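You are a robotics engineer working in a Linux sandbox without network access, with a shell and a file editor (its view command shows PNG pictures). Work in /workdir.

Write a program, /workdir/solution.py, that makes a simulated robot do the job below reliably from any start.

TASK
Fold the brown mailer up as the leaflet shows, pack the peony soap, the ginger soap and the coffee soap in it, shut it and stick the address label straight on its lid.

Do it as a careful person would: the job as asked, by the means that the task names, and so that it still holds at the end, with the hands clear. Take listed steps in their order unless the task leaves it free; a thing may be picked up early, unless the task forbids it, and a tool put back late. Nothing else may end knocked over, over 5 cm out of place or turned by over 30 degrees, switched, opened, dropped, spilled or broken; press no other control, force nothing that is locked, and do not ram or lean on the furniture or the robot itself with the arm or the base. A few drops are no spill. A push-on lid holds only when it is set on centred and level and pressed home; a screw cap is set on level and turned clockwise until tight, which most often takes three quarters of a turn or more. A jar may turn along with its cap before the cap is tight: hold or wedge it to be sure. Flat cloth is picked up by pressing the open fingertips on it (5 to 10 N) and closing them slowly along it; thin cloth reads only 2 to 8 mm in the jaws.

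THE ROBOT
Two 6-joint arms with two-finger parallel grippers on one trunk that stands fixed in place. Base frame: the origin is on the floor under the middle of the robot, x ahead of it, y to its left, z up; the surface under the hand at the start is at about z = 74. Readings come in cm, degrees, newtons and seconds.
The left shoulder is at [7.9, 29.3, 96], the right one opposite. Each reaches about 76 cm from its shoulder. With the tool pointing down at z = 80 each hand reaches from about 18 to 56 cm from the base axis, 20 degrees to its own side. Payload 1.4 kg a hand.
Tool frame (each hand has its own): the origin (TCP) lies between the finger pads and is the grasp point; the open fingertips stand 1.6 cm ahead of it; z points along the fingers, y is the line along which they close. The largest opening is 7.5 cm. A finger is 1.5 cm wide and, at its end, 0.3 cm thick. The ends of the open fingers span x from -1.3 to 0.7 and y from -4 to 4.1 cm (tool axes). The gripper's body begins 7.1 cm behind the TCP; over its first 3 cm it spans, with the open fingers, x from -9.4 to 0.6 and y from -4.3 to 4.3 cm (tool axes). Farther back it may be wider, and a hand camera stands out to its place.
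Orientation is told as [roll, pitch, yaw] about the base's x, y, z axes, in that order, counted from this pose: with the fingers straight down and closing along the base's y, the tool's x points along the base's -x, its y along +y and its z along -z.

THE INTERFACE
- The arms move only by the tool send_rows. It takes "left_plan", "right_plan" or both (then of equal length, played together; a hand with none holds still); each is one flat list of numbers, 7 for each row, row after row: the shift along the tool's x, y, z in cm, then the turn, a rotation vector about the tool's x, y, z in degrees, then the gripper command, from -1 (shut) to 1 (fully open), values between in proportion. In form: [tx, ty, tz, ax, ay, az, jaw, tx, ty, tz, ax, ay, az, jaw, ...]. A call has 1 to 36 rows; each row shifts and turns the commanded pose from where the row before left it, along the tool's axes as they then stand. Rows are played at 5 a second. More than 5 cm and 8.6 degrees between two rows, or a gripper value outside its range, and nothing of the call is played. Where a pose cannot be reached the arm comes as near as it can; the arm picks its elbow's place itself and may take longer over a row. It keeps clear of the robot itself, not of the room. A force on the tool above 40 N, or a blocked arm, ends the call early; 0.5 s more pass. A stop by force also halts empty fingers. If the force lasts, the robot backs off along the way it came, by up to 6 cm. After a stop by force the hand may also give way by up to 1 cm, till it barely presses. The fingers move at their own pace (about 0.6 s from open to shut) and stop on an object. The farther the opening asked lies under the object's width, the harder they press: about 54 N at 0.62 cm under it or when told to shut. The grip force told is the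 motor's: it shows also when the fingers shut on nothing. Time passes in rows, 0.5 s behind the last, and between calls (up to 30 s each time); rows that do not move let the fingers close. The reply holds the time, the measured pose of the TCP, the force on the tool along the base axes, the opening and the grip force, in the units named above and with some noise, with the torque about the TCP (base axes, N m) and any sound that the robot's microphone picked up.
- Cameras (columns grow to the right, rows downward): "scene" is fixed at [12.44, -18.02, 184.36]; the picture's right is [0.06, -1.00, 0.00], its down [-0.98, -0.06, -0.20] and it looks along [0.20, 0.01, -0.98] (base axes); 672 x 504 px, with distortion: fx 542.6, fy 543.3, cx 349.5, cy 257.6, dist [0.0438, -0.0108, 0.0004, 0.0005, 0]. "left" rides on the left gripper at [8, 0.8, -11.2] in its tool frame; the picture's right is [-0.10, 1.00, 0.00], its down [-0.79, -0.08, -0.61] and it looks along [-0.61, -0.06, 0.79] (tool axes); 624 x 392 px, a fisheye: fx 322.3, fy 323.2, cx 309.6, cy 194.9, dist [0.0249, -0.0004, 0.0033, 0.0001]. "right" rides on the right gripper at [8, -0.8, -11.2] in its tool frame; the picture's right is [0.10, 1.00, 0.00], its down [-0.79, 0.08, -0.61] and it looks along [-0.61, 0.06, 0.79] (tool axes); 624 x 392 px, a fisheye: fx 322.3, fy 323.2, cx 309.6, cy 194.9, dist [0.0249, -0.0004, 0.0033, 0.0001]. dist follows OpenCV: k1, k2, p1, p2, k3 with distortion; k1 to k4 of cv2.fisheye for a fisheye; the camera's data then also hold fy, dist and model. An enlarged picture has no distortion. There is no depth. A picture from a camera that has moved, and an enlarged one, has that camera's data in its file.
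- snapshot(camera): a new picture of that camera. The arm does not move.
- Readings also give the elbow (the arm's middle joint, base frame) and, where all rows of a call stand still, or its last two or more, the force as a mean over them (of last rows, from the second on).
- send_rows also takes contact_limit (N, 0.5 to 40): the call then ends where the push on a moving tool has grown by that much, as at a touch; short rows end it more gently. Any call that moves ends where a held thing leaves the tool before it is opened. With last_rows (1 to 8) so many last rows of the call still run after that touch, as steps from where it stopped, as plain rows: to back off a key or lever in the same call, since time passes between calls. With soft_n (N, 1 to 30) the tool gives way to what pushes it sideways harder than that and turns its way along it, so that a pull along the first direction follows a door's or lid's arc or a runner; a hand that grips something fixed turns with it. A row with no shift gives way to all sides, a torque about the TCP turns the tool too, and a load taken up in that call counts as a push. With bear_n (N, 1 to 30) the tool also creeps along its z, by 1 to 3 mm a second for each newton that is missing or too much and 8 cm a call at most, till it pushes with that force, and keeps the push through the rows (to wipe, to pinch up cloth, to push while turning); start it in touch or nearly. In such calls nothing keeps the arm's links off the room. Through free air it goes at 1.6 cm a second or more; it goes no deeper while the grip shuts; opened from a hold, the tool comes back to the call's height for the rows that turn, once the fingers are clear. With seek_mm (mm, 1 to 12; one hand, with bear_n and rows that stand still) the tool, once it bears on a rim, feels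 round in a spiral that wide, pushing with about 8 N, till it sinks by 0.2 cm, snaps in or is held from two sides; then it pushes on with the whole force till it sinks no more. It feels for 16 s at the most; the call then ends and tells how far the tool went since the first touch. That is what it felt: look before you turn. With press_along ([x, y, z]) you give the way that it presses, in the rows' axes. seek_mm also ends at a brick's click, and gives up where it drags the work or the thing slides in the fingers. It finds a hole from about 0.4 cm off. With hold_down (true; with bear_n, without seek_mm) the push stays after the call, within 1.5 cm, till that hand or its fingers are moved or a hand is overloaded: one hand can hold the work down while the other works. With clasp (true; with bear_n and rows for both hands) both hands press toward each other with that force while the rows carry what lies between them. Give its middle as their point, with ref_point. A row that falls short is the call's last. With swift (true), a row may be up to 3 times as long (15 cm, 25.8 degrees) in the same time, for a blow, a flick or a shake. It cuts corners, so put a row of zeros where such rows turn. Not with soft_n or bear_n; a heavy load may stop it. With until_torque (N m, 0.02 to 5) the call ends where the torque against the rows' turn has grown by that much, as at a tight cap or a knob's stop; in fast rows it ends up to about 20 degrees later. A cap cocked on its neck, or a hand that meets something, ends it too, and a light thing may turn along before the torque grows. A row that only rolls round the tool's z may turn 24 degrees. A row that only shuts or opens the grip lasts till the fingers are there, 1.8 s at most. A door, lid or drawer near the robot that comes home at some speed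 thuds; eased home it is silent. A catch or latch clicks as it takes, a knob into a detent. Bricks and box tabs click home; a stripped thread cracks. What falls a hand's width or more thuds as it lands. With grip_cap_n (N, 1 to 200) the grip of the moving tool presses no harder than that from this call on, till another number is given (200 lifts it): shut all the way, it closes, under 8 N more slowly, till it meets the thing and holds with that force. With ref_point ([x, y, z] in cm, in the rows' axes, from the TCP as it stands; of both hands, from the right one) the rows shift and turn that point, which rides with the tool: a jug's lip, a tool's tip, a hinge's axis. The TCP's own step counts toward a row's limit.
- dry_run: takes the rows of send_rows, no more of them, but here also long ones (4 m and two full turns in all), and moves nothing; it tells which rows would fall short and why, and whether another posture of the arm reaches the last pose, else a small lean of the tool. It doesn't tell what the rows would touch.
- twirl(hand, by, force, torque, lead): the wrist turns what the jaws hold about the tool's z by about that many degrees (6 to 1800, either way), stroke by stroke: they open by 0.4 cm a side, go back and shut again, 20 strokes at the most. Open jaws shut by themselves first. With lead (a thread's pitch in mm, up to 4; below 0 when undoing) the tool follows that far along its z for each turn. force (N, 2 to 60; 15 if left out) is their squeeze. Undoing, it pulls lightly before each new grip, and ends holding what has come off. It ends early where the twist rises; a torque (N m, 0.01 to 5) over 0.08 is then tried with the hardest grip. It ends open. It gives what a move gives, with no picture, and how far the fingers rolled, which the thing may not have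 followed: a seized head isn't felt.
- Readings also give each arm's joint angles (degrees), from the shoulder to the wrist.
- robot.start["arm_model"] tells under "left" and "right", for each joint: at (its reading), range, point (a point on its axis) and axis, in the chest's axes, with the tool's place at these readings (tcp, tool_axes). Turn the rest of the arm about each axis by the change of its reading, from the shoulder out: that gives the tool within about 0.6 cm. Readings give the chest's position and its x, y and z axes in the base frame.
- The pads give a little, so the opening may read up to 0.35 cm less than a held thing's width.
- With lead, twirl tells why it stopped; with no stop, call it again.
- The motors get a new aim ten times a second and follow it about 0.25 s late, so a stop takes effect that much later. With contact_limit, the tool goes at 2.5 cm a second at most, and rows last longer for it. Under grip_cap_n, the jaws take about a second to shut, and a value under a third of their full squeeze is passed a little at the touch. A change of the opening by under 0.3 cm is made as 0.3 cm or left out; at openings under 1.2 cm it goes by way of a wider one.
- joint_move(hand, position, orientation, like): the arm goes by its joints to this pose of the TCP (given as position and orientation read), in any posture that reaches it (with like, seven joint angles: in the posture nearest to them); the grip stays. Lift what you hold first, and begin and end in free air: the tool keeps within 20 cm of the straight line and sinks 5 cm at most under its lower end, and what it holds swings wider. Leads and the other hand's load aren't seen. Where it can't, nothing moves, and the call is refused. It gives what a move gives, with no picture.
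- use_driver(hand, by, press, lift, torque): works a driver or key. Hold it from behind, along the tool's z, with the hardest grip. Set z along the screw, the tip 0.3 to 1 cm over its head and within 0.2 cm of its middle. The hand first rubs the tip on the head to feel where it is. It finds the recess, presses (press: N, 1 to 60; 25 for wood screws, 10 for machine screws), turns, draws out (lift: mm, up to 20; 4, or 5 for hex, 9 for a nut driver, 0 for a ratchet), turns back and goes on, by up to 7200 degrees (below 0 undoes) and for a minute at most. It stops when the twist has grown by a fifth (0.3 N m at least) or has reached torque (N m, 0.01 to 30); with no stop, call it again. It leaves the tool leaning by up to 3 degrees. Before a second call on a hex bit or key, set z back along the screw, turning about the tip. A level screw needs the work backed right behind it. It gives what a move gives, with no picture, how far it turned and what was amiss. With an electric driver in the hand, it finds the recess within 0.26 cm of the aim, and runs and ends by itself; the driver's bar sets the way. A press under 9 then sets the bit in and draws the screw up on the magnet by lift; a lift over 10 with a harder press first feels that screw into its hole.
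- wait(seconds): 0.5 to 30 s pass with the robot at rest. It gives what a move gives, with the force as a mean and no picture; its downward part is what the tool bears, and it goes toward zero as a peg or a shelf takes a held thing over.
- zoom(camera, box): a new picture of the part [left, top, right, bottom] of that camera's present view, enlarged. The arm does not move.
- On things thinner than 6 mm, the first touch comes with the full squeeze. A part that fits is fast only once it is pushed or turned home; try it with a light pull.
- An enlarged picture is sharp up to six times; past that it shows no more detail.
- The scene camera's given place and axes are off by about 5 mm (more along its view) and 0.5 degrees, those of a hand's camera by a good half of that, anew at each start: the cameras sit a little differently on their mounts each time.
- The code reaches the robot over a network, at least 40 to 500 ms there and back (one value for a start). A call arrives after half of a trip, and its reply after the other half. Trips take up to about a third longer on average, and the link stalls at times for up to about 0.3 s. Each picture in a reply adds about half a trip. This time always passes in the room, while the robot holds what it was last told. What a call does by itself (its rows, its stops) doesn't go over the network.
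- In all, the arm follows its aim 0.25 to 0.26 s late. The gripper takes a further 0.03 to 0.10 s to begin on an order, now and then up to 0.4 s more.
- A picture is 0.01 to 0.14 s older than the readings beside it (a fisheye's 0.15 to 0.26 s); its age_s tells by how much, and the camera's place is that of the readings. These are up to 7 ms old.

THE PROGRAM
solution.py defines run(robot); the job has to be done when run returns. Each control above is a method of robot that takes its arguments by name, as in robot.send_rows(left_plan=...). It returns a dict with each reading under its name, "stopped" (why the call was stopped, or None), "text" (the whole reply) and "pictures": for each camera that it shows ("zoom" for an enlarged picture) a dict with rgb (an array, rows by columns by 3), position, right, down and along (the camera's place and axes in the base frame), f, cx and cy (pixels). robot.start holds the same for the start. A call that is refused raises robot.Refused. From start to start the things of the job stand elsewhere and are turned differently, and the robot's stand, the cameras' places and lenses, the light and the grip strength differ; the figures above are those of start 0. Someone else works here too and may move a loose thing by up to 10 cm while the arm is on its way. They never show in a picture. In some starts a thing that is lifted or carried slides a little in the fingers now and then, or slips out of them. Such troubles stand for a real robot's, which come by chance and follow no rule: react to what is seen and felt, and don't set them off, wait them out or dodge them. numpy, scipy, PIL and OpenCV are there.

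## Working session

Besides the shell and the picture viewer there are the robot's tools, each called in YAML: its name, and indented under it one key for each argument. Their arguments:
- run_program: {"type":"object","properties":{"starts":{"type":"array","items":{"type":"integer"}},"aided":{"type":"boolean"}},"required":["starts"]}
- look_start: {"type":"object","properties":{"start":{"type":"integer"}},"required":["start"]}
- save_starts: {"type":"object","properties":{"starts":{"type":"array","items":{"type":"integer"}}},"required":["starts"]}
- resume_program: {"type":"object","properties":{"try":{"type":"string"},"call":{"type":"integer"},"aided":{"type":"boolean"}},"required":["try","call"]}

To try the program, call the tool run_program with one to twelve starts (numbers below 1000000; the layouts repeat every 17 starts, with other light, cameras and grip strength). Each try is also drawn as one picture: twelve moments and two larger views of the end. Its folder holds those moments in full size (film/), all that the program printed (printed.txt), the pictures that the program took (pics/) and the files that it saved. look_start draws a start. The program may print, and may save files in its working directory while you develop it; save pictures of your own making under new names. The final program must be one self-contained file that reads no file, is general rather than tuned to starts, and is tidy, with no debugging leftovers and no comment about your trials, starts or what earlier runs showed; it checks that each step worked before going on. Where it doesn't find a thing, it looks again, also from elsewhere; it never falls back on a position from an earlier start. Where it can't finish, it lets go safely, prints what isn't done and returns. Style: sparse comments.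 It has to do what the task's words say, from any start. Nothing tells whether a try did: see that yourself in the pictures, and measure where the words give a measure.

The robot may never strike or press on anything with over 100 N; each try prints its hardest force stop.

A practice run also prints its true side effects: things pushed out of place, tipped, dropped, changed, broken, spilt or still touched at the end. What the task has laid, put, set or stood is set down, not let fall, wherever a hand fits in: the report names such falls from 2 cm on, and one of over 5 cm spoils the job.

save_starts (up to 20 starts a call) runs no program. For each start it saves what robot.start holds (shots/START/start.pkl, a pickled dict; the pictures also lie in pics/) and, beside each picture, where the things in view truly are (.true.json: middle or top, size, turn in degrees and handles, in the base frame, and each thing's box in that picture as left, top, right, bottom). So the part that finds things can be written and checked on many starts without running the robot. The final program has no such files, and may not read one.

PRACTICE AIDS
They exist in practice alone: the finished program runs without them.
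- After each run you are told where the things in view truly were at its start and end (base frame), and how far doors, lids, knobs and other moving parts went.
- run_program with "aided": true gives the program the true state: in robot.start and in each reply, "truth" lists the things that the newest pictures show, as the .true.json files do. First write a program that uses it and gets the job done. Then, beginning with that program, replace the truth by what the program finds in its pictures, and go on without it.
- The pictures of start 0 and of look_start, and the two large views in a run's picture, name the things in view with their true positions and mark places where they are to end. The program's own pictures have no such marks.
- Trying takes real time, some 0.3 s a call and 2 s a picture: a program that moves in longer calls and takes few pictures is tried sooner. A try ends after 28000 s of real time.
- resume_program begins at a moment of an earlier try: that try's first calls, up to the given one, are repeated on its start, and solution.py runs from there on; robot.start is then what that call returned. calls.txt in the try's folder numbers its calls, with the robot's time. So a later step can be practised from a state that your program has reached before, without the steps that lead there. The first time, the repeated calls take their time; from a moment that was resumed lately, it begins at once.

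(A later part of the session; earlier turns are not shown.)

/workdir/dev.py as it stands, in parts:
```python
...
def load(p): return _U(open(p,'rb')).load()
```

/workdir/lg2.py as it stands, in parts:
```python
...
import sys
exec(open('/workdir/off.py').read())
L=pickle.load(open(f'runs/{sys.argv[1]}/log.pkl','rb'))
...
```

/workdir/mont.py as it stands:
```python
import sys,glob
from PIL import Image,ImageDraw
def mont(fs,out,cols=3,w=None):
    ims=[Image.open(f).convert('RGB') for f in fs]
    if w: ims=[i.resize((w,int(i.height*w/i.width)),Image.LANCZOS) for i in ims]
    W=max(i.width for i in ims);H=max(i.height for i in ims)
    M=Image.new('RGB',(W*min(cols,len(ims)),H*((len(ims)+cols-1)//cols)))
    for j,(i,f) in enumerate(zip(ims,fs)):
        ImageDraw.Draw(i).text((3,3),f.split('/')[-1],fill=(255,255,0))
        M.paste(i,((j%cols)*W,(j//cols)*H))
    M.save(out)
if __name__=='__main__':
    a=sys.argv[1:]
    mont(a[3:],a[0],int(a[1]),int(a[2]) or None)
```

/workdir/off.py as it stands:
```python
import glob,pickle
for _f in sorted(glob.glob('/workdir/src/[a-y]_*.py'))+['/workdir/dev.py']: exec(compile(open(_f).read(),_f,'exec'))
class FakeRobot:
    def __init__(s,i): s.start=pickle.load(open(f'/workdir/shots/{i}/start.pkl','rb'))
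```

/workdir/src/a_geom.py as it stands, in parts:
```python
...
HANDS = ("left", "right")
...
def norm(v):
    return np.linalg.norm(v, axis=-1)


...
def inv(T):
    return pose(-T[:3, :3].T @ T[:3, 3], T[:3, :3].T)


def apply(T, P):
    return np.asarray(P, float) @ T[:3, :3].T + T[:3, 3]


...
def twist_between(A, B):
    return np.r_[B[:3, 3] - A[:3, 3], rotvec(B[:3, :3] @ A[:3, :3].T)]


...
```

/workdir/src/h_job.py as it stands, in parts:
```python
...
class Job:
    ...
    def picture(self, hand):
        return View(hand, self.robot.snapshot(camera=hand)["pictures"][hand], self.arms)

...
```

```bash
cd /workdir; for s in 0 3 4 6; do ls -l --time-style=full-iso runs/086_start$s/{log.txt,solution.py,film.png,calls.txt} | awk '{print $7,$9}' | cut -c1-8,19-; ls runs/086_start$s/pics | wc -l; done; cat > v.sh <<'E'
#!/bin/bash
# v.sh RUN START [from-pattern] [lines] : compact log
f=/workdir/runs/$1_start$2/log.txt
if [ -n "$3" ]; then n=$(grep -n -m1 -- "$3" $f | cut -d: -f1); else n=1; fi
tail -n +$n $f | grep -v "^seek\|^plan  *M\|^plan *$" | head -${4:-400} | sed 's/\. / /g; s/\.\]/]/g; s/-0 /0 /g; s/-0\]/0]/g; s/\[ /[/g; s/; the commanded pose is now the measured one//' | cut -c1-${W:-230}
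E
chmod +x v.sh; ./v.sh 086 6 "left side did not lock" 60
```

```text
00:00:00 runs/086_start0/calls.txt
00:00:00 runs/086_start0/film.png
12:42:30 runs/086_start0/log.txt
12:20:15 runs/086_start0/solution.py
166
00:00:00 runs/086_start3/calls.txt
00:00:00 runs/086_start3/film.png
12:49:01 runs/086_start3/log.txt
12:20:16 runs/086_start3/solution.py
190
00:00:00 runs/086_start4/calls.txt
00:00:00 runs/086_start4/film.png
12:42:33 runs/086_start4/log.txt
12:20:16 runs/086_start4/solution.py
190
00:00:00 runs/086_start6/calls.txt
00:00:00 runs/086_start6/film.png
12:40:28 runs/086_start6/log.txt
12:20:15 runs/086_start6/solution.py
192
* the left side did not lock way 1 ease 14 at [40.82 6.22 -6.15] M[0.3 -0.3] 0  
raised r[7 10.6 4.1] e[-0.1 0.1 -0.5][0 0 0] x[0 1 -9] w0.2 g58 M[0.3 -0.3] 0 B28 rbe90 
raised l[4.7 10.9 4.6] e[-0.3 0.4 -0.2][0 1 0] x[0 0 -15] w0.2 g58 M[-0.8 -0.1] 1 B42 lbe89 rbe80 
raised r[2.5 10.5 4 ] e[-0.5 0 0 ][0 1 -1] x[0 0 -17] w0.2 g58 M[-0.8 -0.2] 0 B72 rbe90 
  look233 [146 238] [39.7  6.4 -6.3] [0.3 -0.3  0.3] rbe98/90
  look238 [126 616] [42.6  2.7 -6.2] [-2.9  3.3  0.2] rfe95/91 rbe98/90 lbe98/89
  look241 [117 638] [41.5  3.2 -8.3] [-1.8  2.8  2.3] lo65/0 li45/24 rfe95/91 lbe98/89
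== call 241 t539 NOT DONE
plan [[39.0, 0.0, 0.0], [40.5, 6.0, -5.0], [40.5, 14.0, 10.0]] M[-2.2 2.5] 2 tilt28 z77.0  
  look244 [52 454] [41.5  3.2 -8.3] [-1.8  2.8  2.3] rfe95/91 lo65/0 lbe98/89 li45/24 rbe98/90
slid l[-2.2 16.9 0.2] e[0.1 0.3 -0.1][1 0 0] x[-1 1 -4] w0.0 g41 r[-0.7 11.5 0.1] e[-0.1 0.2 -0.2][0 0 0] x[-1 -2 -6] w0.0 g41 M[-4 4.5] 5  
  look250 [77 467] [40.2  6  -5.5] [-1.4  1.4  2.5] rfe95/91 lo65/0 li45/24 rbe98/90
* the left side did not lock way 1 ease 14 at [40.22 6.04 -5.46] M[-1.5 1.2] 2 tilt30 z77.1  
raised r[0.6 12.3 0.1] e[-2.5 1.8 -3.9][5 5 0] x[-1 1 -3] w0.0 g44 M[-2.5 0.9] 3 B30 
raised l[3.7 11.4 3.8] e[0.5 0.9 -0.2][2 0 0] x[-1 -1 -17] w0.2 g58 M[-2.9 1 ] -1 tilt1 z74.2 lbe92 rbe96 
raised r[1.6 13.1 0.1] e[-1.7 2.6 -4 ][5 4 0] x[-1 0 -4] w0.0 g44 M[-2.9 1 ] -1  
  look267 [107 202] [36.9  7.4 -5.8] [0.5 -0.1 -0.2] rfe95/91 li45/24 lbe98/92
  look272 [125 574] [42.8 10.9 -6.7] [-4.4 -3   0.7] rfe95/91 li45/24 lo65/0 lbe98/92
  look275 [99 689] [42.8 10.6 -7.7] [-4.4 -2.7  1.7] rfe95/91 li45/24 lt50/0 lo66/0
== call 275 t598 NOT DONE
plan [[39.0, 0.0, 0.0], [40.5, 6.0, -5.0], [40.5, 14.0, 10.0]] M[-4 -3.2] 2 tilt30 z77.2  
  look278 [31 456] [42.8 10.5 -7.6] [-4.4 -2.6  1.6] rfe95/91 li45/24 lt50/0 lo66/0 lbe98/92
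slid l[-2.2 9.6 0.2] e[0.1 0.4 -0.1][0 1 0] x[0 -3 -8] w0.0 g41 r[-1.3 18.9 0.2] e[-0.3 0.1 -0.1][0 1 0] x[0 2 -3] w0.0 g45 M[-6.2 -7.2] 4  
  look284 [85 561] [42   5.1 -3.6] [-5.6  0.3 -1.4] rfe95/91 lo65/0 li45/24 lt50/0 lbe98/92
plan [[39.0, 0.0, 0.0], [40.5, 6.0, -5.0], [40.5, 14.0, 10.0]] M[-5.6 0 ] -1 tilt30 z77.2  
  look287 [68 446] [42   5.1 -3.6] [-5.6  0.3 -1.4] rfe95/91 lbe98/92 lo66/0 lt50/0 li45/24
slid l[-0.8 14.8 0.2] e[0.4 0 -0.1][0 0 0] x[-2 1 -4] w0.0 g45 r[-1.6 13.7 -0.2] e[0.3 0.5 -0.4][1 0 0] x[-3 -2 -4] w0.0 g41 M[-6.3 0.6] -1 tilt30 z77.1  
  look293 [72 450] [41.1  5.8 -4.6] [-5.5  0.3 -0.4] rfe95/91 lbe98/92 lo66/0 lt50/0 li45/24
* the left side did not lock way 1 ease 11 at [41.12 5.81 -4.57] M[-5.5 -0.1] 0 tilt30 z77.2  
raised r[2.9 10.3 3.5] e[-0.2 -0.2 -0.5][1 1 0] x[0 0 -16] w0.2 g58 M[-5.5 -0.1] 0 tilt31 z77.3 rbe90 
raised l[3.3 10.5 3.5] e[0.1 0 -0.5][0 1 0] x[-1 0 -17] w0.2 g59 M[-5.5 -0.1] 0 tilt31 z77.4 lbe90 
raised r[3.3 10.4 3.6] e[0.1 -0.1 -0.5][0 0 0] x[-1 0 -15] w0.2 g58 M[-5.6 -0.3] 0 tilt32 z77.4  
  look310 [51 251] [35.9  5.1 -5.2] [-0.4  0.9  0.2] rbe98/90 li46/24 lt50/0 rfe95/91 lo65/0 B55/30
  look315 [169 731] [36.1  5.7 -4.8] [-0.7  0.3 -0.2] rfe95/91 li46/24 lt50/0 lo66/0 lbe98/90 rbe98/90
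  look318 [183 727] [36.1  5.9 -4.7] [-0.7  0.1 -0.3] rfe95/91 li45/24 lt50/0 lo66/0 lbe98/90 rbe98/90
== call 318 t671 NOT DONE
Traceback (most recent call last):
  File "solution.py", line 2642, in run
    work(job,tasks)
    ~~~~^^^^^^^^^^^
  File "solution.py", line 2478, in work
    raise Failed(task.trouble)
<run_path>.Failed: the left side did not lock

<run_path>.Failed: the left side did not lock
```

```bash
cd /workdir; ./v.sh 086 0 "left side did not lock" 28; echo; ./v.sh 086 4 "left side did not lock" 80; grep -c . runs/086_start*/log.txt; grep -h "NOT DONE\|!!" runs/086_start[346]/log.txt | cut -c1-200
```

```text
* the left side did not lock way 0 ease 10 at [39.79 -1.88 -3.35] M[0.9 -0.5] 0  
raised r[7.5 10 4.9] e[0.3 -0.5 0.3][0 -1 0] x[2 0 -14] w0.2 g53 M[1 -0.2] 0 B26 rbe90 
raised l[4.5 11.1 4.4] e[-0.5 0.6 -0.5][1 1 1] x[-1 0 -13] w0.2 g54 M[-0.5 0 ] 1 B42 lbe91 rbe78 
raised r[2.1 10 4.2] e[-0.9 -0.5 0.2][-1 2 -1] x[2 0 -19] w0.2 g54 M[-0.5 -0.1] 0 B72 lbe86 rbe89 
  look222 [151 240] [38.6 -1.6 -3.2] [0.7 -0.3  0.2] rbe98/89 rfe94/91
  look227 [119 613] [41.9 -3.6 -3.5] [-3   1.1  0.5] rfe94/90 lfe96/93 rbe98/89
  look230 [98 636] [41.5 -3.7 -9.4] [-2.6  1.2  6.4] lfe96/93 rfe94/90 li45/26 lo67/0 lbe99/86 rbe98/89
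== call 230 t522 NOT DONE
plan [[39.0, 4.0, 0.0], [40.5, -2.0, 0.0]] M[-2.8 0.7] 6 tilt30 z77.1  
  look233 [42 462] [41.6 -3.7 -9.4] [-2.7  1.2  6.4] rfe94/90 lfe96/93 lbe99/86 lo67/0 rbe98/89 li45/26
slid l[-3.8 15.5 0.4] e[-0.2 0.2 0.1][0 0 0] x[-2 1 -3] w0.0 g42 r[1 12.3 0.2] e[0 -0.1 -0.1][0 0 0] x[1 -2 -6] w0.0 g40 M[-4.5 1.4] 13  
  look239 [65 522] [40  -1.5 -3.7] [-1.9 -0.4  8.7] rfe94/90 lfe96/92 lo67/0 li45/25 rbe98/89
* the left side did not lock way 0 ease 9 at [40.01 -1.48 -3.69] M[-1.9 -0.5] 9 tilt31 z77.2  
raised r[2.8 10 3.6] e[-0.3 -0.5 -0.4][0 1 -1] x[0 1 -15] w0.2 g54 M[-1.9 -0.5] 8 tilt31 z77.2 B31 rbe86 ro2 
raised l[3.2 10.8 3.7] e[0 0.3 -0.3][2 0 1] x[-1 -1 -15] w0.2 g54 M[-2.8 0.1] 2 tilt32 z77.4 lbe92 rbe92 
raised r[3 9.9 3.5] e[-0.3 -0.6 -0.6][-1 1 -1] x[0 1 -14] w0.2 g54 M[-2.8 0.1] 1 tilt31 z77.3 rbe89 
  look254 [26 189] [40.3 -1.6 -2.9] [-3.1  0.3  0.9] rbe98/89 rfe94/90 li45/25 lfe96/92 lo67/1 B83/31
arc l[2.6 8.7 9.4] e[0.7 -0.2 1.3][-1 -2 0] x[2 -4 -4] w4.3 M[-3.7 -0.2] 2 tilt24 z76.6 B24 li47 lo91 lt9 
roll l[3.7 6.6 5.8] e[1.4 -0.1 1.5][-1 -3 0] x[1 -3 -6] w4.4 g2 M[-3.4 -0.2] 2 tilt30 z77.1 B30 lfe131 li95 lo93 lt13 ro2 
roll l[5.6 9.7 5.8] e[3.2 -0.2 3.7][-2 -8 2] x[4 -3 -13] w1.3 g2 M[-3.2 -0.3] 1 tilt33 z77.4 lfe118 lt10 ro4 
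  !! 262 |stopped in row 11 (left hand): the arm was blocked
press l[5.8 9.8 5.9] e[0.1 0 0.2][0 0 0] x[1 0 -1] w1.1 g2 M[-3.2 -0.3] 1 tilt32 z77.3 lfe111 lo91 lt12 
  !! 264 |stopped in row 8 (left hand): the arm was blocked
release l[5.7 9.6 5.9] e[0.1 0 0.2][0 0 0] x[0 0 -1] w1.4 M[-3.3 -0.3] 1 tilt31 z77.2 lfe93 
  !! 266 |stopped in row 12 (left hand): the force on the tool passed its limit at 40 N (the readings are from after the stop)
press l[5.6 9.8 5.8] e[0.2 0.1 0.2][0 0 0] x[0 0 -1] w1.1 g4 M[-3.3 -0.3] 1 tilt31 z77.2 lfe107 li100 lt14 
  !! 268 |stopped in row 7 (left hand): the force on the tool passed its limit at 41 N (the readings are from after the stop)
release l[5.6 9.6 5.8] e[0.2 0 0.3][0 -1 0] x[0 0 -1] w1.5 M[-3.3 -0.3] 1 tilt30 z77.1 lfe93 li97 

* the left side did not lock way 1 ease 14 at [40.24 3.26 -2.7 ] M[0.6 0.2] 0  
raised r[7.2 10.7 4.2] e[0.1 0.2 -0.4][0 0 0] x[-1 1 -8] w0.2 g59 M[0.6 0.1] 0 B28 rbe89 
raised l[4.2 10.6 4.1] e[-0.8 0.1 -0.7][0 2 0] x[-1 1 -11] w0.2 g59 M[0.3 0.2] 1 B56 lbe89 rbe79 
raised r[2.8 10.5 3.7] e[-0.2 0 -0.3][0 1 0] x[-1 0 -14] w0.2 g59 M[0.4 0.2] 1 tilt1 z74.3 B86 lfe90 rbe91 
  look183 [159 257] [40.1  3.3 -2.4] [0.5 0.1 0.4] rbe96/91 rfe94/91 B91/86
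arc l[2.2 9.6 8.3] e[0.2 0.7 0.1][0 -1 1] x[5 -9 -6] w4.3 M[1.1 0 ] -3 lbe104 lfe96 li41 lo91 lt12 rbe88 
roll l[2.4 6.4 4.5] e[0.1 -0.3 0.2][-1 0 -1] x[1 -1 -4] w4.4 M[1.1 0 ] -3 lbe101 lfe95 li116 
roll l[2.6 9.4 2.7] e[0.1 -0.5 0.7][0 -1 -1] x[6 -1 -12] w1.3 g5 M[1.1 0 ] -3 lbe90 lfe90 li124 lt50 
  !! 190 |stopped in row 9 (left hand): the held thing left the tool
press l[1.6 9.8 0.8] e[-0.8 -0.2 -0.9][0 1 -1] x[3 1 -22] w1.0 g2 M[1.1 0 ] -3 li100 lt80 |heard: click, click
release l[2.5 9.4 1.8] e[0.1 -0.4 0.1][-1 -1 0] x[0 1 -5] w1.4 M[1.1 0 ] -3 li98 
  look198 [418 609] [40.6  3.4 -5.5] [0.6  0.1 -0.5] lt90/82 rfe94/91 li90/98 rbe96/88
== call 198 t420 ok
plan [[39.0, 4.0, 0.0], [40.5, 8.0, 0.0]] M[0.5 0.2] -1  
wall l[1.7 10.6 1.8] e[-0.7 0 -0.8][0 2 0] x[-1 0 3] w0.8 g59 M[0.7 0.3] -1 li100 
  look206 [441 635] [40.6  8.2 -4.6] [0.5  0.2 -0.4] lt90/80 li90/100 rfe94/91
* the right side did not lock way 0 ease 10 at [40.64 8.17 -4.65] M[0.4 0.3] 0  
wall l[1.5 10.6 1.7] e[-0.9 0 -0.9][0 2 0] x[-1 0 2] w0.8 g58 M[0.7 0.4] 0 li101 
  look212 [194 292] [41   8.3 -5 ] [0.3  0.2 0 ] li90/101 lt90/79 F91/88 rfe94/91
arc r[1.6 8.3 8.8] e[-0.3 -0.5 0.6][-1 0 -1] x[3 -5 -4] w4.4 M[0.4 0.2] 0 rbe91 ri53 ro90 rt12 
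roll r[2 6.5 4.1] e[-0.3 -0.3 -0.2][0 1 -1] x[0 -1 -2] w4.3 M[0.5 0.3] 0 ri125 rt10 
  !! 219 |stopped in row 5 (right hand): the held thing left the tool
roll r[2 9.4 2.1] e[-0.5 -0.4 0.1][0 0 -1] x[3 0 -7] w1.3 M[0.5 0.3] 0 rfe90 ri122 rt52 
  !! 221 |stopped in row 6 (right hand): the held thing left the tool
press r[1.4 10.3 0.8] e[-1.1 0.3 -0.9][1 1 0] x[4 1 -22] w1.0 M[0.5 0.3] 1 ri91 rt90 |heard: click, click
release r[2.1 9.4 1.8] e[-0.4 -0.5 0.1][0 0 0] x[3 0 -7] w1.4 M[0.5 0.3] 1  
  look228 [451 642] [41.1  8.2 -4.5] [0.4  0.2 -0.5] lt90/78 li90/101
== call 228 t476 ok
plan [[39.0, 4.0, 0.0]] M[0.4 0.2] 0  
wall l[2.1 10.6 2.2] e[-0.4 0 -0.4][0 1 0] x[-1 0 2] w0.8 g59 M[0.4 0.3] 0 B89 
  look236 [497 646] [39.2  4  -0.2] [0.3  0.1 -0.8] lt90/77 li90/102
* the peony soap is not packed way 0 ease 14 at [39.2 3.97 -0.22] M[0.3 0.1] -1  
peony (0, 30, 0, 0, 0) [0 0.7 0.8] 0.89 M[0.3 0.1] -1  
soap l[-5.2 35.4 0.6] e[-0.2 0.1 -0.1][0 1 0] x[0 0 0] w4.5 g29 M[0.3 0.1] -1  
  look244 [223 287] [39.2  4  -0.2] [0.3  0.1 -0.8] lt90/77 li90/102 F92/89
slot l[0.5 5.1 1.4] e[-0.3 0.2 0.3][0 0 0] x[2 0 -2] w4.5 g29 M[0.3 0.1] -1  
  look251 [183 291] [39.2  4  -0.2] [0.3  0.1 -0.8] F92/89 lt90/77 li90/102
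filled True M[0.3 0.1] -1  
== call 251 t522 ok
ginger (0, 4, 0, 0, 0) [0 0.08 -1.8 ] 0.90 M[0.3 0.1] -1  
soap l[5.6 34.4 0.3] e[-0.2 0.1 -0.5][0 0 0] x[0 0 0] w4.5 g29 M[0.3 0.1] -1  
laid [45.5 38 0 ] 14 l[6.1 34 0.4] e[-0.1 0 -0.1][0 0 0] x[0 0 -2] w4.5 g29 M[0.3 0.1] -1  
* the ginger soap is not packed way 0 ease 14 at [39.17 3.99 -0.23] M[0.3 0.1] -1  
ginger (0, 30, 0, 0, 0) [-0.5 0 0 ] 0.93 M[0.3 0.1] -1  
soap l[5.6 34 0.5] e[-0.1 0 -0.2][0 0 0] x[1 0 -1] w4.6 g29 M[0.3 0.1] -1  
  look272 [206 264] [39.2  4  -0.2] [0.3  0.1 -0.8] F92/89 lt90/77 li90/102
slot l[0.5 -0.4 1 ] e[-0.3 -0.4 0.3][-1 0 -1] x[2 0 -5] w4.5 g29 M[0.3 0.1] -1 F89 
  look279 [176 288] [39.2  4  -0.2] [0.3  0.1 -0.8] F92/89 lt90/77 li90/102
filled True M[0.3 0.1] -1  
== call 279 t576 ok
* the coffee soap is not packed way 0 ease 14 at [39.18 4.01 -0.2 ] M[0.3 0.1] -1  
== call 286 t597 NOT DONE
* the coffee soap is not packed way 0 ease 14 at [39.18 4.01 -0.2 ] M[0.3 0.1] -1  
== call 294 t618 NOT DONE
* the coffee soap is not packed way 0 ease 14 at [39.18 4.01 -0.2 ] M[0.3 0.1] -1  
== call 302 t640 NOT DONE
* the coffee soap is not packed way 0 ease 14 at [39.18 4.01 -0.2 ] M[0.3 0.1] -1  
== call 310 t661 NOT DONE
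* the coffee soap is not packed way 0 ease 14 at [39.18 4.01 -0.2 ] M[0.3 0.1] -1  
== call 318 t683 NOT DONE
* the coffee soap is not packed way 0 ease 14 at [39.18 4.01 -0.2 ] M[0.3 0.1] -1  
== call 326 t704 NOT DONE
* the coffee soap is not packed way 0 ease 14 at [39.18 4.01 -0.2 ] M[0.3 0.1] -1  
== call 334 t726 NOT DONE
Traceback (most recent call last):
  File "solution.py", line 2642, in run
    work(job,tasks)
    ~~~~^^^^^^^^^^^
  File "solution.py", line 2478, in work
    raise Failed(task.trouble)
<run_path>.Failed: the coffee soap is not packed

<run_path>.Failed: the coffee soap is not packed
runs/086_start0/log.txt:204
runs/086_start3/log.txt:243
runs/086_start4/log.txt:205
runs/086_start6/log.txt:193
  !! 202 |stopped in row 4 (left hand): the held thing left the tool; the commanded pose is now the measured one
  !! 204 |stopped in row 5 (left hand): the held thing left the tool; the commanded pose is now the measured one
  !! 205 |stopped in row 1 (left hand): the held thing left the tool; the commanded pose is now the measured one
  !! 234 |stopped in row 5 (right hand): the held thing left the tool; the commanded pose is now the measured one
  !! 236 |stopped in row 11 (right hand): the arm was blocked; the commanded pose is now the measured one
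  !! 238 |stopped in row 7 (right hand): the arm was blocked; the commanded pose is now the measured one
  !! 240 |stopped in row 12 (right hand): the arm was blocked; the commanded pose is now the measured one
  !! 242 |stopped in row 7 (right hand): the arm was blocked; the commanded pose is now the measured one
  !! 244 |stopped in row 7 (right hand): the held thing left the tool; the commanded pose is now the measured one
  !! 245 |heard: click, click |stopped in row 8 (right hand): the arm was blocked; the commanded pose is now the measured one
  !! 246 |stopped in row 7 (right hand): the arm was blocked; the commanded pose is now the measured one
  !! 256 |left hand out of reach, approached as far as the arm can: row 12 (row 12: the arm would meet the other arm; short by 1.1 cm and 0.0 degrees)
== call 279 t580 NOT DONE
  !! 364 |stopped in row 3 (left hand): the held thing left the tool; the commanded pose is now the measured one
  !! 190 |stopped in row 9 (left hand): the held thing left the tool; the commanded pose is now the measured one
  !! 219 |stopped in row 5 (right hand): the held thing left the tool; the commanded pose is now the measured one
  !! 221 |stopped in row 6 (right hand): the held thing left the tool; the commanded pose is now the measured one
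== call 286 t597 NOT DONE
== call 294 t618 NOT DONE
== call 302 t640 NOT DONE
== call 310 t661 NOT DONE
== call 318 t683 NOT DONE
== call 326 t704 NOT DONE
== call 334 t726 NOT DONE
  !! 26 |left hand out of reach, approached as far as the arm can: row 13 (row 13: joint 6 at its end (1 is at the shoulder); short by 0.4 cm and 8.0 degrees)
  !! 29 |left hand out of reach, approached as far as the arm can: row 9 (row 9: joint 6 at its end (1 is at the shoulder); short by 0.4 cm and 8.0 degrees)
== call 241 t539 NOT DONE
== call 275 t598 NOT DONE
== call 318 t671 NOT DONE
```

```bash
cd /workdir; ./v.sh 086 3 "left side did not lock" 150; ls runs/086_start4/pics | tail -14
```

```text
* the left side did not lock way 1 ease 6 at [41.09 8.16 -13.24] M[0.4 -0.2] 0  
raised r[6.8 10.6 4.1] e[-0.3 0.1 -0.5][0 0 0] x[0 1 -10] w0.2 g58 M[0.5 -0.4] -1 B29 rbe89 
raised l[4.5 10.2 4.5] e[-0.5 -0.3 -0.4][1 1 0] x[0 0 -14] w0.2 g58 M[0.5 -0.4] -1 B58 lbe91 rbe79 
raised r[2.4 10.6 3.4] e[-0.6 0.1 -0.6][0 1 -1] x[-1 1 -14] w0.2 g58 M[0.5 -0.4] -1 tilt1 z74.3 B87 rbe89 
  look196 [181 277] [41.1   7.9 -14 ] [0.4 -0.2  0 ] rbe96/90 rfe94/91 B84/87
arc l[2.1 9.8 8.3] e[0.2 1 0.2][1 -1 1] x[3 -7 -3] w4.3 M[1.1 -0.1] -3 lbe93 li38 lo90 lt11 rbe87 rw-2 
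roll l[2 6.4 4.2] e[-0.3 -0.3 -0.1][-1 0 -1] x[3 -2 -7] w4.4 M[1.1 -0.2] -3 lbe99 li113 lt19 
  !! 202 |stopped in row 4 (left hand): the held thing left the tool
roll l[1.8 9.5 2.1] e[-0.6 -0.3 0.1][0 1 -1] x[6 0 -10] w1.3 M[0.9 -0.3] -2 lbe90 lfe90 li121 lt54 
  !! 204 |stopped in row 5 (left hand): the held thing left the tool
  !! 205 |stopped in row 1 (left hand): the held thing left the tool
press l[0.8 10.3 0.6] e[-1.6 0.2 -1.1][2 3 0] x[7 -1 -28] w1.0 g3 M[1 -0.3] -2 li90 lt91 |heard: click, click
release l[1.7 9.5 1.5] e[-0.7 -0.4 -0.2][0 1 0] x[0 0 -3] w1.3 M[1 -0.3] -2 li88 
  look213 [379 594] [41.9   7.6 -16.3] [0.2 -0.2  0.3] rfe94/91 rbe96/87
== call 213 t451 ok
plan [[39.0, 4.0, 0.0], [43.5, 20.0, 0.0]] M[0.2 -0.2] 0  
wall l[2.2 10.7 2.6] e[-0.2 0.1 0 ][0 0 0] x[3 0 -3] w0.9 g58 M[0.3 0.1] 0 F88 
  look221 [437 628] [43.3 20.3 -0.5] [0  -0.1  0.5] rfe94/91
* the right side did not lock way 0 ease 14 at [43.26 20.32 -0.45] M[0 -0.1] 0  
wall l[2.4 10.7 2.4] e[-0.1 0.1 -0.2][0 0 0] x[0 0 1] w0.9 g58 M[0 0.1] 0 li90 
  look227 [201 278] [43.3 20.6 -0.2] [0  -0.2  0.2] rfe94/91
arc r[1.6 8.3 8.9] e[-0.4 -0.6 0.7][-1 0 -1] x[3 -5 -4] w4.4 M[0 -0.1] 0 rbe90 ri50 ro90 rt12 
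roll r[2.1 6.1 4.1] e[-0.2 -0.6 -0.2][-1 0 -1] x[-1 0 -2] w4.5 M[0.1 0 ] 1 ri122 
  !! 234 |stopped in row 5 (right hand): the held thing left the tool
roll r[2 9 2.3] e[-0.4 -0.8 0.3][-1 0 -1] x[2 1 -6] w1.3 g3 M[0.1 0 ] 1 ri124 rt50 
  !! 236 |stopped in row 11 (right hand): the arm was blocked
press r[2 9.3 1.9] e[-0.1 -0.3 0.3][0 0 0] x[1 0 -1] w0.9 g5 M[0.1 0 ] 1 ri113 rt67 
  !! 238 |stopped in row 7 (right hand): the arm was blocked
release r[2 8.9 2 ] e[0 -0.3 0.3][0 0 0] x[1 0 -1] w1.3 M[0.1 0 ] 1 rfe90 ri106 rt70 
  !! 240 |stopped in row 12 (right hand): the arm was blocked
press r[2 9.2 2 ] e[0 -0.3 0.3][0 0 0] x[1 0 -1] w1.1 g5 M[0.1 0 ] 1 ri108 
  !! 242 |stopped in row 7 (right hand): the arm was blocked
release r[2 8.9 1.9] e[0 -0.1 0.2][0 0 0] x[0 0 -1] w1.4 M[0.1 0 ] 1  
  !! 244 |stopped in row 7 (right hand): the held thing left the tool
  !! 245 |heard: click, click |stopped in row 8 (right hand): the arm was blocked
press r[2 9.5 1.5] e[0 0 0][0 0 0] x[0 0 0] w1.0 M[0.1 0 ] 1 ri91 rt90 |heard: click, click |stopped in row 8 (right hand): the arm was blocked
  !! 246 |stopped in row 7 (right hand): the arm was blocked
release r[2 8.9 1.8] e[-0.1 -0.4 0.2][0 0 0] x[1 0 -1] w1.4 M[0.1 0 ] 1  
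  look252 [402 598] [43.2 20.4  1.2] [0  -0.1 -0.2] 
== call 252 t523 ok
plan [[39.0, 4.0, 0.0]] M[0 -0.1] 0  
wall l[2.3 10.6 2.7] e[-0.1 0 0.1][0 0 0] x[3 0 -3] w0.9 g58 M[0.1 -0.1] 0 B89 
  !! 256 |left hand out of reach, approached as far as the arm can: row 12 (row 12: the arm would meet the other arm; short by 1.1 cm and 0.0 degrees)
  look261 [431 601] [40.7  9.6  7.2] [0.1 -0.2 -0.2] 
plan [[39.0, 4.0, 0.0]] M[0.1 -0.2] 0  
wall l[2.4 10.5 2.6] e[-0.1 -0.1 0 ][0 0 0] x[1 0 -1] w0.9 g58 M[0.2 -0.5] 1 F89 li93 
  look269 [436 602] [39.1  3.6 0 ] [0.2 -0.2  0 ] lt90/87 li90/93
* the peony soap is not packed way 0 ease 14 at [39.09 3.59 -0.03] M[0.2 -0.2] 0  
== call 279 t580 NOT DONE
* the peony soap is not packed way 0 ease 14 at [39.09 3.59 -0.03] M[0.2 -0.2] 0  
peony (0, 30, 0, 0, 0) [0.24 0.16 1.8 ] 0.70 M[0.2 -0.2] 0  
soap l[1.2 38.4 0.9] e[-0.2 0.1 0.2][0 0 0] x[2 1 -4] w4.5 g28 M[0.2 -0.2] 0  
  look287 [91 271] [39.1  3.6 -0.1] [0.4 -1  -1.9] lt90/87 li90/93
slot l[0.8 4.9 1.8] e[0 0 0.7][0 0 0] x[2 0 -4] w4.5 g27 M[0.4 -1 ] -2  
  look292 [130 285] [39.1  3.5 -0.2] [0.5 -0.9 -1.8] lt90/87 li90/93
filled True M[0.5 -0.9] -2  
== call 292 t608 ok
* the ginger soap is not packed way 0 ease 14 at [39.1 3.47 -0.22] M[0.5 -0.9] -2  
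ginger (0, 30, 0, 0, 0) [-0.18 0.12 0.8 ] 0.83 M[0.5 -0.9] -2  
soap l[24.1 33.7 0.5] e[-0.1 0.1 -0.3][0 0 0] x[1 0 -2] w4.5 g29 M[0.5 -0.9] -2  
  look299 [86 255] [39.1  3.5 -0.3] [0.5 -0.9 -1.7] lt90/87 li90/93
slot l[1 -0.6 1.6] e[0.2 -0.6 0.8][-1 -1 -1] x[2 -1 -8] w4.5 g27 M[0.5 -0.9] -2  
  look305 [127 283] [39.1  3.5 -0.3] [0.5 -0.9 -1.7] lt90/87 li90/93
filled True M[0.5 -0.9] -2  
== call 305 t634 ok
* the coffee soap is not packed way 0 ease 14 at [39.1 3.46 -0.3 ] M[0.5 -0.9] -2  
coffee (0, 30, 0, 0, 0) [-0.2 -0.1 0 ] 0.86 M[0.5 -0.9] -2  
soap l[11.3 39.1 0.7] e[0 0 -0.1][0 0 0] x[1 0 -2] w4.5 g29 M[0.5 -0.9] -2  
  look312 [77 257] [39.1  3.5 -0.3] [0.5 -0.9 -1.7] 
slot l[0.7 -5.9 1.7] e[-0.1 -1.1 0.6][-2 0 -1] x[1 0 -3] w4.5 g28 M[0.5 -0.9] -2  
  look319 [144 286] [39.1  3.5 -0.3] [0.5 -0.9 -1.7] lt90/87 li90/93
filled True M[0.5 -0.8] -2  
== call 319 t660 ok
* the lid is not shut way 0 ease 4 at [39.11 3.45 -0.33] M[0.5 -0.8] -2  
  look322 [390 590] [39.3  2.7 -1.8] [0.3 -0.1 -0.2] lt90/87 li90/93
turned l[3.7 10.9 13.2] e[-0.2 0.2 0 ][0 1 2] x[-1 0 1] w0.2 g58 r[5.9 8.2 12.9] e[0.1 0.1 -1.1][1 1 -1] x[1 0 -6] w0.2 g58 M[0 -0.1] 0 lw65 
start l[3.1 12.3 13.9] e[-0.2 0.1 -0.1][0 0 0] x[0 -2 -1] w4.1 r[5.7 8.2 12.9] e[0.1 0.1 -1.1][1 1 -1] x[1 0 -6] w0.2 g58 M[0 -0.1] 0 lw64 
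swept l[4.8 6.6 14.3] e[-0.6 0.3 0.2][0 2 0] x[1 -2 -2] w0.6 g51 r[5.5 8.3 12.9] e[0 0.1 -1.1][1 1 -1] x[0 0 -7] w0.2 g58 M[-0.1 -0.2] 1 lw172 rt88 
turned l[5.7 6.3 14.1] e[-0.1 0 0.1][0 0 0] x[1 0 -8] w0.6 g50 r[4.3 11 12.6] e[0.4 0.3 -0.6][0 1 3] x[-2 0 3] w0.2 g58 M[0.4 -0.8] 2 rw68 
start l[5.3 6.3 14.1] e[-0.1 0 0.1][0 0 0] x[1 0 -8] w0.6 g50 r[7.3 12.3 12.2] e[-0.1 0.1 -1 ][1 2 0] x[2 0 2] w3.9 M[0.4 -0.8] 2 rw65 
swept l[5 6.3 14.1] e[-0.3 -0.1 0.1][0 0 -1] x[1 0 -8] w0.6 g50 r[6.1 6.5 12.3] e[-0.2 0.2 -1 ][1 1 -1] x[3 -2 1] w0.7 g51 M[0 -0.7] 0 rw172 
turned l[3.9 0.8 18.8] e[-0.2 0.3 0 ][0 0 0] x[1 0 -3] w0.2 g58 M[0.1 -0.6] 0 lw104 T78 
== call 356 t743 tuck
  look358 [117 153] [38.7  2.3 -2.8] [0.8 -0.2 -0.2] T44/39
start l[5 1 22.3] e[-0.2 0 0.1][0 0 0] x[0 -1 -1] w3.9 M[0.8 -0.1] 0 T39 
t68 l[3.3 1.2 20 ] e[0.5 0.2 0 ][0 -1 0] x[-2 0 -3] w5.2 r[6.9 6.2 12.2] e[0 0.4 -1 ][1 1 -1] x[4 -3 -4] w0.7 g50 M[0.8 -0.1] 0 T67 
t92 l[2.9 1.1 17.8] e[0.7 0.1 -0.7][1 -2 0] x[-1 1 -4] w5.7 r[6.7 6.1 12.3] e[-0.2 0.4 -1 ][1 1 -1] x[2 -3 -4] w0.7 g50 M[0.8 -0.1] 0 T103 
t116 l[2.6 1.2 17 ] e[0.4 0.2 0.1][0 -1 0] x[0 -1 -6] w3.6 g17 r[6.6 6.1 12.2] e[-0.3 0.4 -1 ][1 0 -2] x[2 -3 -4] w0.7 g50 M[0.8 -0.1] 0 L2 T115 
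  look363 [34 59] [38.8  2.2 -2.6] [0.7 -0.1 -0.4] L-2/2
== call 363 t753 corner
  !! 364 |stopped in row 3 (left hand): the held thing left the tool
corner l[2.3 1.2 16.9] e[0 0.1 -0.1][0 0 0] x[0 0 -6] w3.4 g4 M[0.6 -0.2] -1 L4 rw105 
stop r[9.1 1.2 3.7] e[0.2 0.1 -0.2][0 0 0] x[0 0 0] w4.8 M[0.7 -0.2] -1 B91 L24 
low44 l[-2.9 1.3 12.8] e[0.6 0.3 1 ][0 -2 0] x[5 -4 -9] w3.8 g4 r[6.4 1.6 4.3] e[0 0 -0.2][0 0 0] x[-4 0 0] w5.1 M[0.6 -0.2] -1 L40 
low56 l[-4.1 1.3 10.5] e[0.3 0.3 0.7][1 -2 0] x[5 -2 -5] w3.8 g6 r[6.3 1.6 4.3] e[0 0 -0.2][0 0 0] x[-5 0 -1] w5.1 M[0.6 -0.2] -1 L54 
low66 l[-4.5 1.3 8.1] e[0.2 0.3 0.1][1 -1 0] x[7 -3 -5] w3.8 g5 r[6.4 1.5 4.3] e[0.1 0 -0.2][0 0 0] x[-5 0 -1] w5.1 M[0.6 -0.2] -1 L69 
opened l[-0.6 1.4 9.8] e[1.2 0.4 0.2][1 -2 1] x[-5 2 1] w6.9 M[-0.7 0 ] 2 L64 T104 
pressed l[-2.3 2.3 6.6] e[0 1.3 -0.1][3 0 2] x[2 -4 -18] w7.2 M[-1.7 0.5] 3 L92 T88 
  look378 [257 401] [36.9  2.9 -0.6] [0.3 -0.2  0.6] lt90/86 rt90/87 li90/94
== call 378 t784 ok
* the label is not on the lid way 0 ease 8 at [36.9 2.88 -0.63] M[0.3 -0.2] 1  
label [0 0.78 0.43 0.27 -0.38 1.29] 0.98 M[0.3 -0.2] 1  
label [-0.05 -0.07 0.07 0.14 0.07 0.26] 0.98 M[0.3 -0.2] 1  
  look393 [96 171] [36.8  2.9 -0.6] [0.4 -0.2  0.6] L87/92 rt90/87 lt90/86
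== call 393 t811 held
  look396 [98 159] [36.8  3  -0.6] [0.4 -0.3  0.6] L87/92 lt90/86 rt90/87 li90/94
  look406 [382 704] [36.8  3.1 -1.3] [0.6 -0.3  0.3] lt90/86 rt90/87 li90/94
== call 406 t841 ok
ALL DONE
362_left.json
362_left.png
365_left.json
365_left.png
368_left.json
368_left.png
370_left.json
370_left.png
373_left.json
373_left.png
377_left.json
377_left.png
379_left.json
379_left.png
```

```bash
cd /workdir; cat > calls.py <<'E'
import sys
exec(open('/workdir/off.py').read())
import builtins,glob
P=builtins.print
run,a,b=sys.argv[1],int(sys.argv[2]),int(sys.argv[3])
L=pickle.load(open(f'runs/{run}/log.pkl','rb'))
calls=[l for l in open(f'runs/{run}/calls.txt').read().splitlines()]
ck=max([f for f in glob.glob(f'runs/{run}/ck_*.pkl') if int(f.split('_')[-1][:-4])<=a],key=lambda f:int(f.split('_')[-1][:-4]))
place=load(ck)[0]['track'].place
k=0
for l in calls:
    m=re.match(r'\s*(\d+)\D',l)
    if not m: continue
    n=int(m.group(1))
    if 'snapshot' in l: 
        if a<=n<=b: P(l[:60])
        continue
    if a<=n<=b and k<len(L):
        e=L[k];o=[l[:46]]
        for h in HANDS:
            if k and np.allclose(e[h]['aim'],L[k-1][h]['aim']) and e[h]['w']==L[k-1][h]['w'] and norm(e[h]['read'][:3,3]-L[k-1][h]['read'][:3,3])<.15: continue
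            R=inv(place)@e[h]['read'];d=twist_between(e[h]['aim'],e[h]['read'])
            o.append(f"{h[0]}{apply(R,(0.3,0,1.6)).round(1)} z{R[:3,2].round(2)} d{d[:3].round(1)}{d[3:].round()} f{np.round(e[h]['f'])} w{e[h]['w']}")
        P(re.sub(r'\s+',' ',' '.join(o)).replace('. ',' ').replace('[ ','['),e['text'][:90])
    k+=1
E
head -3 runs/086_start6/calls.txt; python3 calls.py 086_start6 212 232; grep "== call" runs/086_start4/log.txt | head -20 | tr '\n' ' '; python3 calls.py 086_start4 163 182
```

```text
1 0.8 s send_rows
2 3.0 s send_rows
3 3.1 s snapshot
212 485.3 s send_rows l[1.1 5.8 0.1] z[0.05 -0.04 -1 ] d[3.2 -2.3 5.5][-5 -6 1.] f[1 -2 22.] w4.96 r[8.2 -3.8 2.3] z[0.33 0.39 -0.86] d[0.2 0 1.3][1 -0 0.] f[-6 -6 5.] w4.96 
213 486.8 s send_rows r[8 -3.9 2 ] z[0.33 0.39 -0.86] d[3.9 2.3 5.1][6 -8 -0.] f[3 -0 14.] w4.96 
214 489.8 s send_rows r[9.3 -9.5 10.6] z[0.37 0.4 -0.84] d[-0 0 -1.6][-0 0 -1.] f[-2 0 -3.] w4.96 
215 494.4 s send_rows l[2.2 16.5 13.4] z[0.02 -0.42 -0.91] d[-0 0.1 0.3][1 -1 0.] f[-8 -0 -1.] w7.25 r[2.2 -15.8 13.3] z[0.06 0.39 -0.92] d[0.4 0.3 -0.6][1 1 -1.] f[6 3 0.] w7.47 
216 494.5 s snapshot
217 494.7 s snapshot
218 502.1 s send_rows l[7.3 10.6 10.2] z[0.01 -0.05 -1 ] d[0.2 0.3 0.7][-1 -1 -0.] f[-15 5 -0.] w3.48 r[9.2 -9.9 8.1] z[0.19 0.01 -0.98] d[0.5 0.2 0.9][1 -1 0.] f[-4 -3 1.] w3.48 
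219 503.7 s send_rows r[8.9 -10.1 3.3] z[0.18 0.01 -0.98] d[0.3 0.1 1.1][1 -1 0.] f[1 -0 2.] w3.48 
220 504.7 s send_rows r[8.9 -10 3.4] z[0.19 0.01 -0.98] d[0.1 0 0.5][1 -1 0.] f[-11 -8 0.] w3.48 
221 505.8 s send_rows r[9.2 -10.2 3.4] z[0.19 0.01 -0.98] d[-0.1 0.4 0.3][1 -1 1.] f[-10 -6 0.] w3.48 
222 506.8 s send_rows r[9.2 -10.3 3.5] z[0.19 0.01 -0.98] d[-0.1 0.4 0.4][1 -0 1.] f[-12 -7 -0.] w0.22 
223 509.2 s send_rows r[6.9 -10 4.5] z[0.63 0.01 -0.77] d[4.6 3 4.5][7 -10 -1.] f[5 3 12.] w0.22 
224 510.8 s send_rows l[7.2 10.6 5 ] z[0.01 -0.05 -1 ] d[0.4 0.1 1.3][-1 -1 -0.] f[0 0 3.] w3.48 
225 511.8 s send_rows l[7.3 10.3 4.9] z[0.01 -0.05 -1 ] d[0.4 -0.1 1.3][-1 -1 -0.] f[5 -1 5.] w0.18 
226 514.1 s send_rows l[8.3 10.4 4.2] z[0.05 -0.05 -1 ] d[-0.1 -0.7 5.5][-3 0 1.] f[1 0 17.] w0.18 r[4.2 -9.4 9.4] z[0.65 0.03 -0.76] d[0.7 0.6 -0.3][1 -1 1.] f[6 4 -0.] w3.51 
227 516.3 s send_rows l[4.9 10.7 4.2] z[0.49 -0.04 -0.87] d[6 -1.7 4.3][-5 -12 0.] f[5 -1 11.] w0.18 r[3.9 -9.7 9.2] z[0.64 0.02 -0.77] d[0.4 0.3 -0.5][0 0 0.] f[5 5 -2.] w3.51 
228 518.7 s send_rows r[5.3 -10.3 4.9] z[0.08 0.02 -1 ] d[0.3 0.3 1.1][0 -1 -0.] f[2 1 3.] w3.51 
229 519.9 s send_rows r[5.3 -10.1 4.9] z[0.08 0.03 -1 ] d[0.3 0.6 1.1][1 -1 1.] f[0 1 4.] w0.22 
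230 522.1 s send_rows l[3.2 10.2 9.2] z[0.52 -0.05 -0.85] d[1.2 -0.2 0 ][-1 -1 -1.] f[6 -1 0.] w3.51 r[5.3 -10.2 4.5] z[0.08 0.02 -1 ] d[1.4 2.5 5.9][6 -3 1.] f[-0 0 20.] w0.22 
231 524.4 s send_rows l[2.8 10.4 9.1] z[0.51 -0.04 -0.86] d[0.8 -0.1 -0.1][-0 -1 -0.] f[7 -1 -2.] w3.51 r[2.4 -9.8 4.4] z[0.54 0.03 -0.84] d[5.6 3.6 4.9][7 -12 -0.] f[2 1 16.] w0.22 
232 526.8 s send_rows l[-0.7 19.2 11 ] z[0.33 -0.34 -0.88] d[-0.1 0 0 ][0 -0 0.] f[-7 -4 -1.] w0.0 
== call 13 t18 survey == call 43 t77 calibrated == call 53 t101 ok == call 62 t124 ok == call 70 t143 ok == call 80 t165 ok == call 88 t184 ok == call 112 t233 ok == call 125 t263 ok == call 137 t291 ok == call 151 t324 ok == call 165 t356 ok == call 198 t420 ok == call 228 t476 ok == call 251 t522 ok == call 279 t576 ok == call 286 t597 NOT DONE == call 294 t618 NOT DONE == call 302 t640 NOT DONE == call 310 t661 NOT DONE 163 355.9 s send_rows l[2.9 16.5 13.3] z[0.06 -0.37 -0.93] d[-0.5 0.2 -1.4][1 2 0.] f[-1 -0 -4.] w7.29 r[2.5 -16.1 13 ] z[0.01 0.37 -0.93] d[-0.2 -0.3 0.1][1 0 -1.] f[-7 -3 -2.] w7.25 
164 356.1 s snapshot
165 356.2 s snapshot
166 363.5 s send_rows l[7.6 10.7 9.8] z[0.09 0 -1 ] d[0 0.3 0.6][-1 -1 -0.] f[-13 5 -2.] w3.51 r[9.4 -10.5 8.2] z[0.14 0 -0.99] d[0.4 -0.1 1.1][1 -1 0.] f[-1 -1 3.] w3.55 
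167 365.1 s send_rows r[9.2 -10.5 3.2] z[0.13 -0 -0.99] d[0.4 -0.1 1.1][1 -1 0.] f[0 0 2.] w3.55 
168 366.1 s send_rows r[9.2 -10.5 3.3] z[0.13 -0 -0.99] d[0.1 -0.3 0.5][1 -0 0.] f[-13 -6 0.] w3.55 
169 367.1 s send_rows r[9.3 -10.4 3.4] z[0.13 -0 -0.99] d[0.1 -0.3 0.5][1 -0 0.] f[-13 -7 0.] w3.55 
170 368.0 s send_rows r[9.3 -10.4 3.5] z[0.13 -0 -0.99] d[0.1 -0.3 0.5][1 -0 -0.] f[-12 -7 0.] w0.21 
171 370.4 s send_rows r[7.3 -10.4 4 ] z[0.61 0 -0.8 ] d[4.7 2.5 4.2][6 -10 -0.] f[4 1 12.] w0.21 
172 372.1 s send_rows l[7.6 10.6 4.7] z[0.08 0.01 -1 ] d[0.4 0.1 1.3][-1 -1 -0.] f[0 0 3.] w3.51 
173 373.3 s send_rows l[7.6 10.3 4.5] z[0.08 -0 -1 ] d[0.4 -0.2 1.1][-1 -1 -1.] f[5 -1 4.] w0.21 
174 375.3 s send_rows l[7.6 10.4 4.2] z[0.08 -0 -1 ] d[-0.3 -0.6 5.4][-3 1 -1.] f[-8 3 17.] w0.2 r[4.6 -10.1 8.6] z[0.61 0.02 -0.79] d[0.9 0.3 -0.3][1 -0 1.] f[6 2 -1.] w3.51 
175 377.5 s send_rows l[4.6 10.4 4.5] z[0.53 -0.01 -0.85] d[5.6 -2.4 4 ][-6 -12 0.] f[5 -2 11.] w0.2 r[4.3 -10.4 8.5] z[0.61 -0 -0.8 ] d[0.5 0 -0.5][0 0 0.] f[5 2 -1.] w3.51 
176 379.9 s send_rows r[5.3 -10.8 4.9] z[0.03 0 -1 ] d[0.1 0.1 1.1][-0 -1 -0.] f[1 1 2.] w3.49 
177 380.9 s send_rows r[5.4 -10.5 4.8] z[0.03 0 -1 ] d[-0.2 -0.6 0.6][-1 0 -1.] f[-12 -8 1.] w3.49 
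178 381.9 s send_rows r[5.4 -10.4 5 ] z[0.03 0 -1 ] d[-0.8 -1.1 -1.8][-2 3 -1.] f[2 -1 -3.] w3.51 
179 382.9 s send_rows r[5.4 -10.2 5.1] z[0.04 0.01 -1 ] d[-0.8 -0.8 -1.6][-2 2 -0.] f[5 2 0.] w0.21 
180 385.1 s send_rows l[3.3 10.2 9.9] z[0.58 -0.01 -0.82] d[0.9 -0.2 -0.1][-1 -1 -1.] f[7 -3 -1.] w3.49 r[5.3 -10.3 4.8] z[0.03 0 -1 ] d[1.1 1.5 6.1][5 -2 0.] f[-1 -0 20.] w0.21 
181 387.3 s send_rows l[2.8 10.5 9.6] z[0.56 -0 -0.83] d[0.4 0 -0.3][-0 -0 -1.] f[5 -1 -2.] w3.49 r[2.9 -10.3 3.5] z[0.51 0.01 -0.86] d[5.9 3.1 4.2][6 -13 -0.] f[3 2 12.] w0.21 
182 389.5 s send_rows l[-0.2 19.6 11.3] z[0.38 -0.28 -0.88] d[-0.5 0.1 -1.3][0 2 1.] f[-0 -2 -5.] w0.0 
```

View /workdir/runs/086_start4/pics/377_left.png

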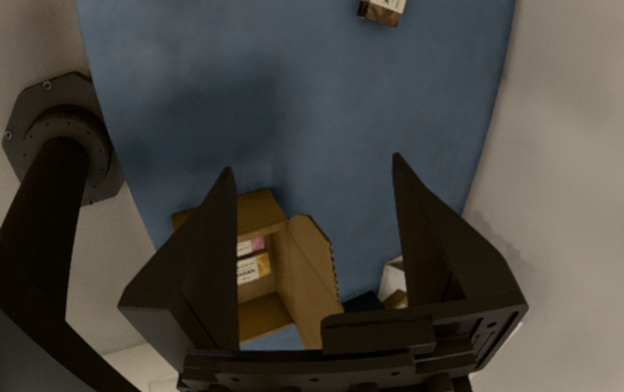

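```bash
cd /workdir; python3 mont.py /tmp/m.png 3 624 runs/086_start4/pics/{370,373,379}_left.png; python3 calls.py 086_start3 269 288
```

```text
269 555.0 s snapshot
270 558.6 s send_rows r[-7.6 -39.1 12 ] z[0.36 0.27 -0.89] d[0.4 -0.1 -0.8][-2 2 -0.] f[6 4 -1.] w7.48 
271 563.0 s send_rows l[-3.9 19.3 6.9] z[0.41 0.21 -0.89] d[0.5 -0.1 0.7][0 -0 -1.] f[1 -1 3.] w7.46 
272 563.0 s snapshot
273 565.7 s send_rows r[-10.6 -54.8 21.3] z[0.19 -0.04 -0.98] d[0.3 0.6 -0.4][-1 1 0.] f[-5 1 -4.] w7.48 
274 570.9 s send_rows l[-1.2 9.9 19 ] z[0.39 -0.05 -0.92] d[-0.2 0.3 -0 ][-1 -0 -0.] f[-6 3 -4.] w7.46 
275 571.0 s snapshot
276 575.7 s send_rows l[-0.8 14.2 20.8] z[0.21 -0.06 -0.97] d[-0.1 -0 0.1][1 -0 -1.] f[-8 -2 -3.] w7.46 
277 575.8 s snapshot
278 580.5 s send_rows l[-2.6 24.7 18 ] z[0.37 0.21 -0.9 ] d[0.3 -0.4 -0.4][-1 1 0.] f[7 -0 2.] w7.46 
279 580.6 s snapshot
280 584.5 s send_rows r[-7.8 -39 12.3] z[0.36 0.28 -0.89] d[0.2 -0.8 0.3][-2 1 1.] f[2 -1 4.] w7.48 
281 589.2 s send_rows l[-4.2 19.6 7 ] z[0.42 0.19 -0.89] d[0.3 0 0.7][1 -0 -1.] f[1 -1 4.] w7.46 
282 589.3 s snapshot
283 591.5 s send_rows l[-1.9 21.1 2.4] z[0.42 0.2 -0.88] d[-1 -0.6 0.1][-1 1 -1.] f[-5 -3 2.] w6.75 
284 593.3 s send_rows l[-1.9 21.2 0.2] z[0.42 0.2 -0.89] d[0.4 -0.1 0.9][-0 -0 -1.] f[-0 0 3.] w6.75 
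285 594.9 s send_rows l[-1.9 21.2 0.2] z[0.42 0.2 -0.89] d[0.4 -0.1 0.8][-0 -1 -1.] f[0 -0 4.] w4.55 
286 599.4 s send_rows l[-3.4 -12.1 8.9] z[0.44 0.12 -0.89] d[-0.1 0.1 0.3][-1 0 -1.] f[-5 7 -1.] w4.55 
287 599.5 s snapshot
288 601.4 s send_rows l[-3.6 -12 3.2] z[0.44 0.13 -0.89] d[0.2 -0.1 0.9][-1 0 -0.] f[1 0 2.] w4.55 
```

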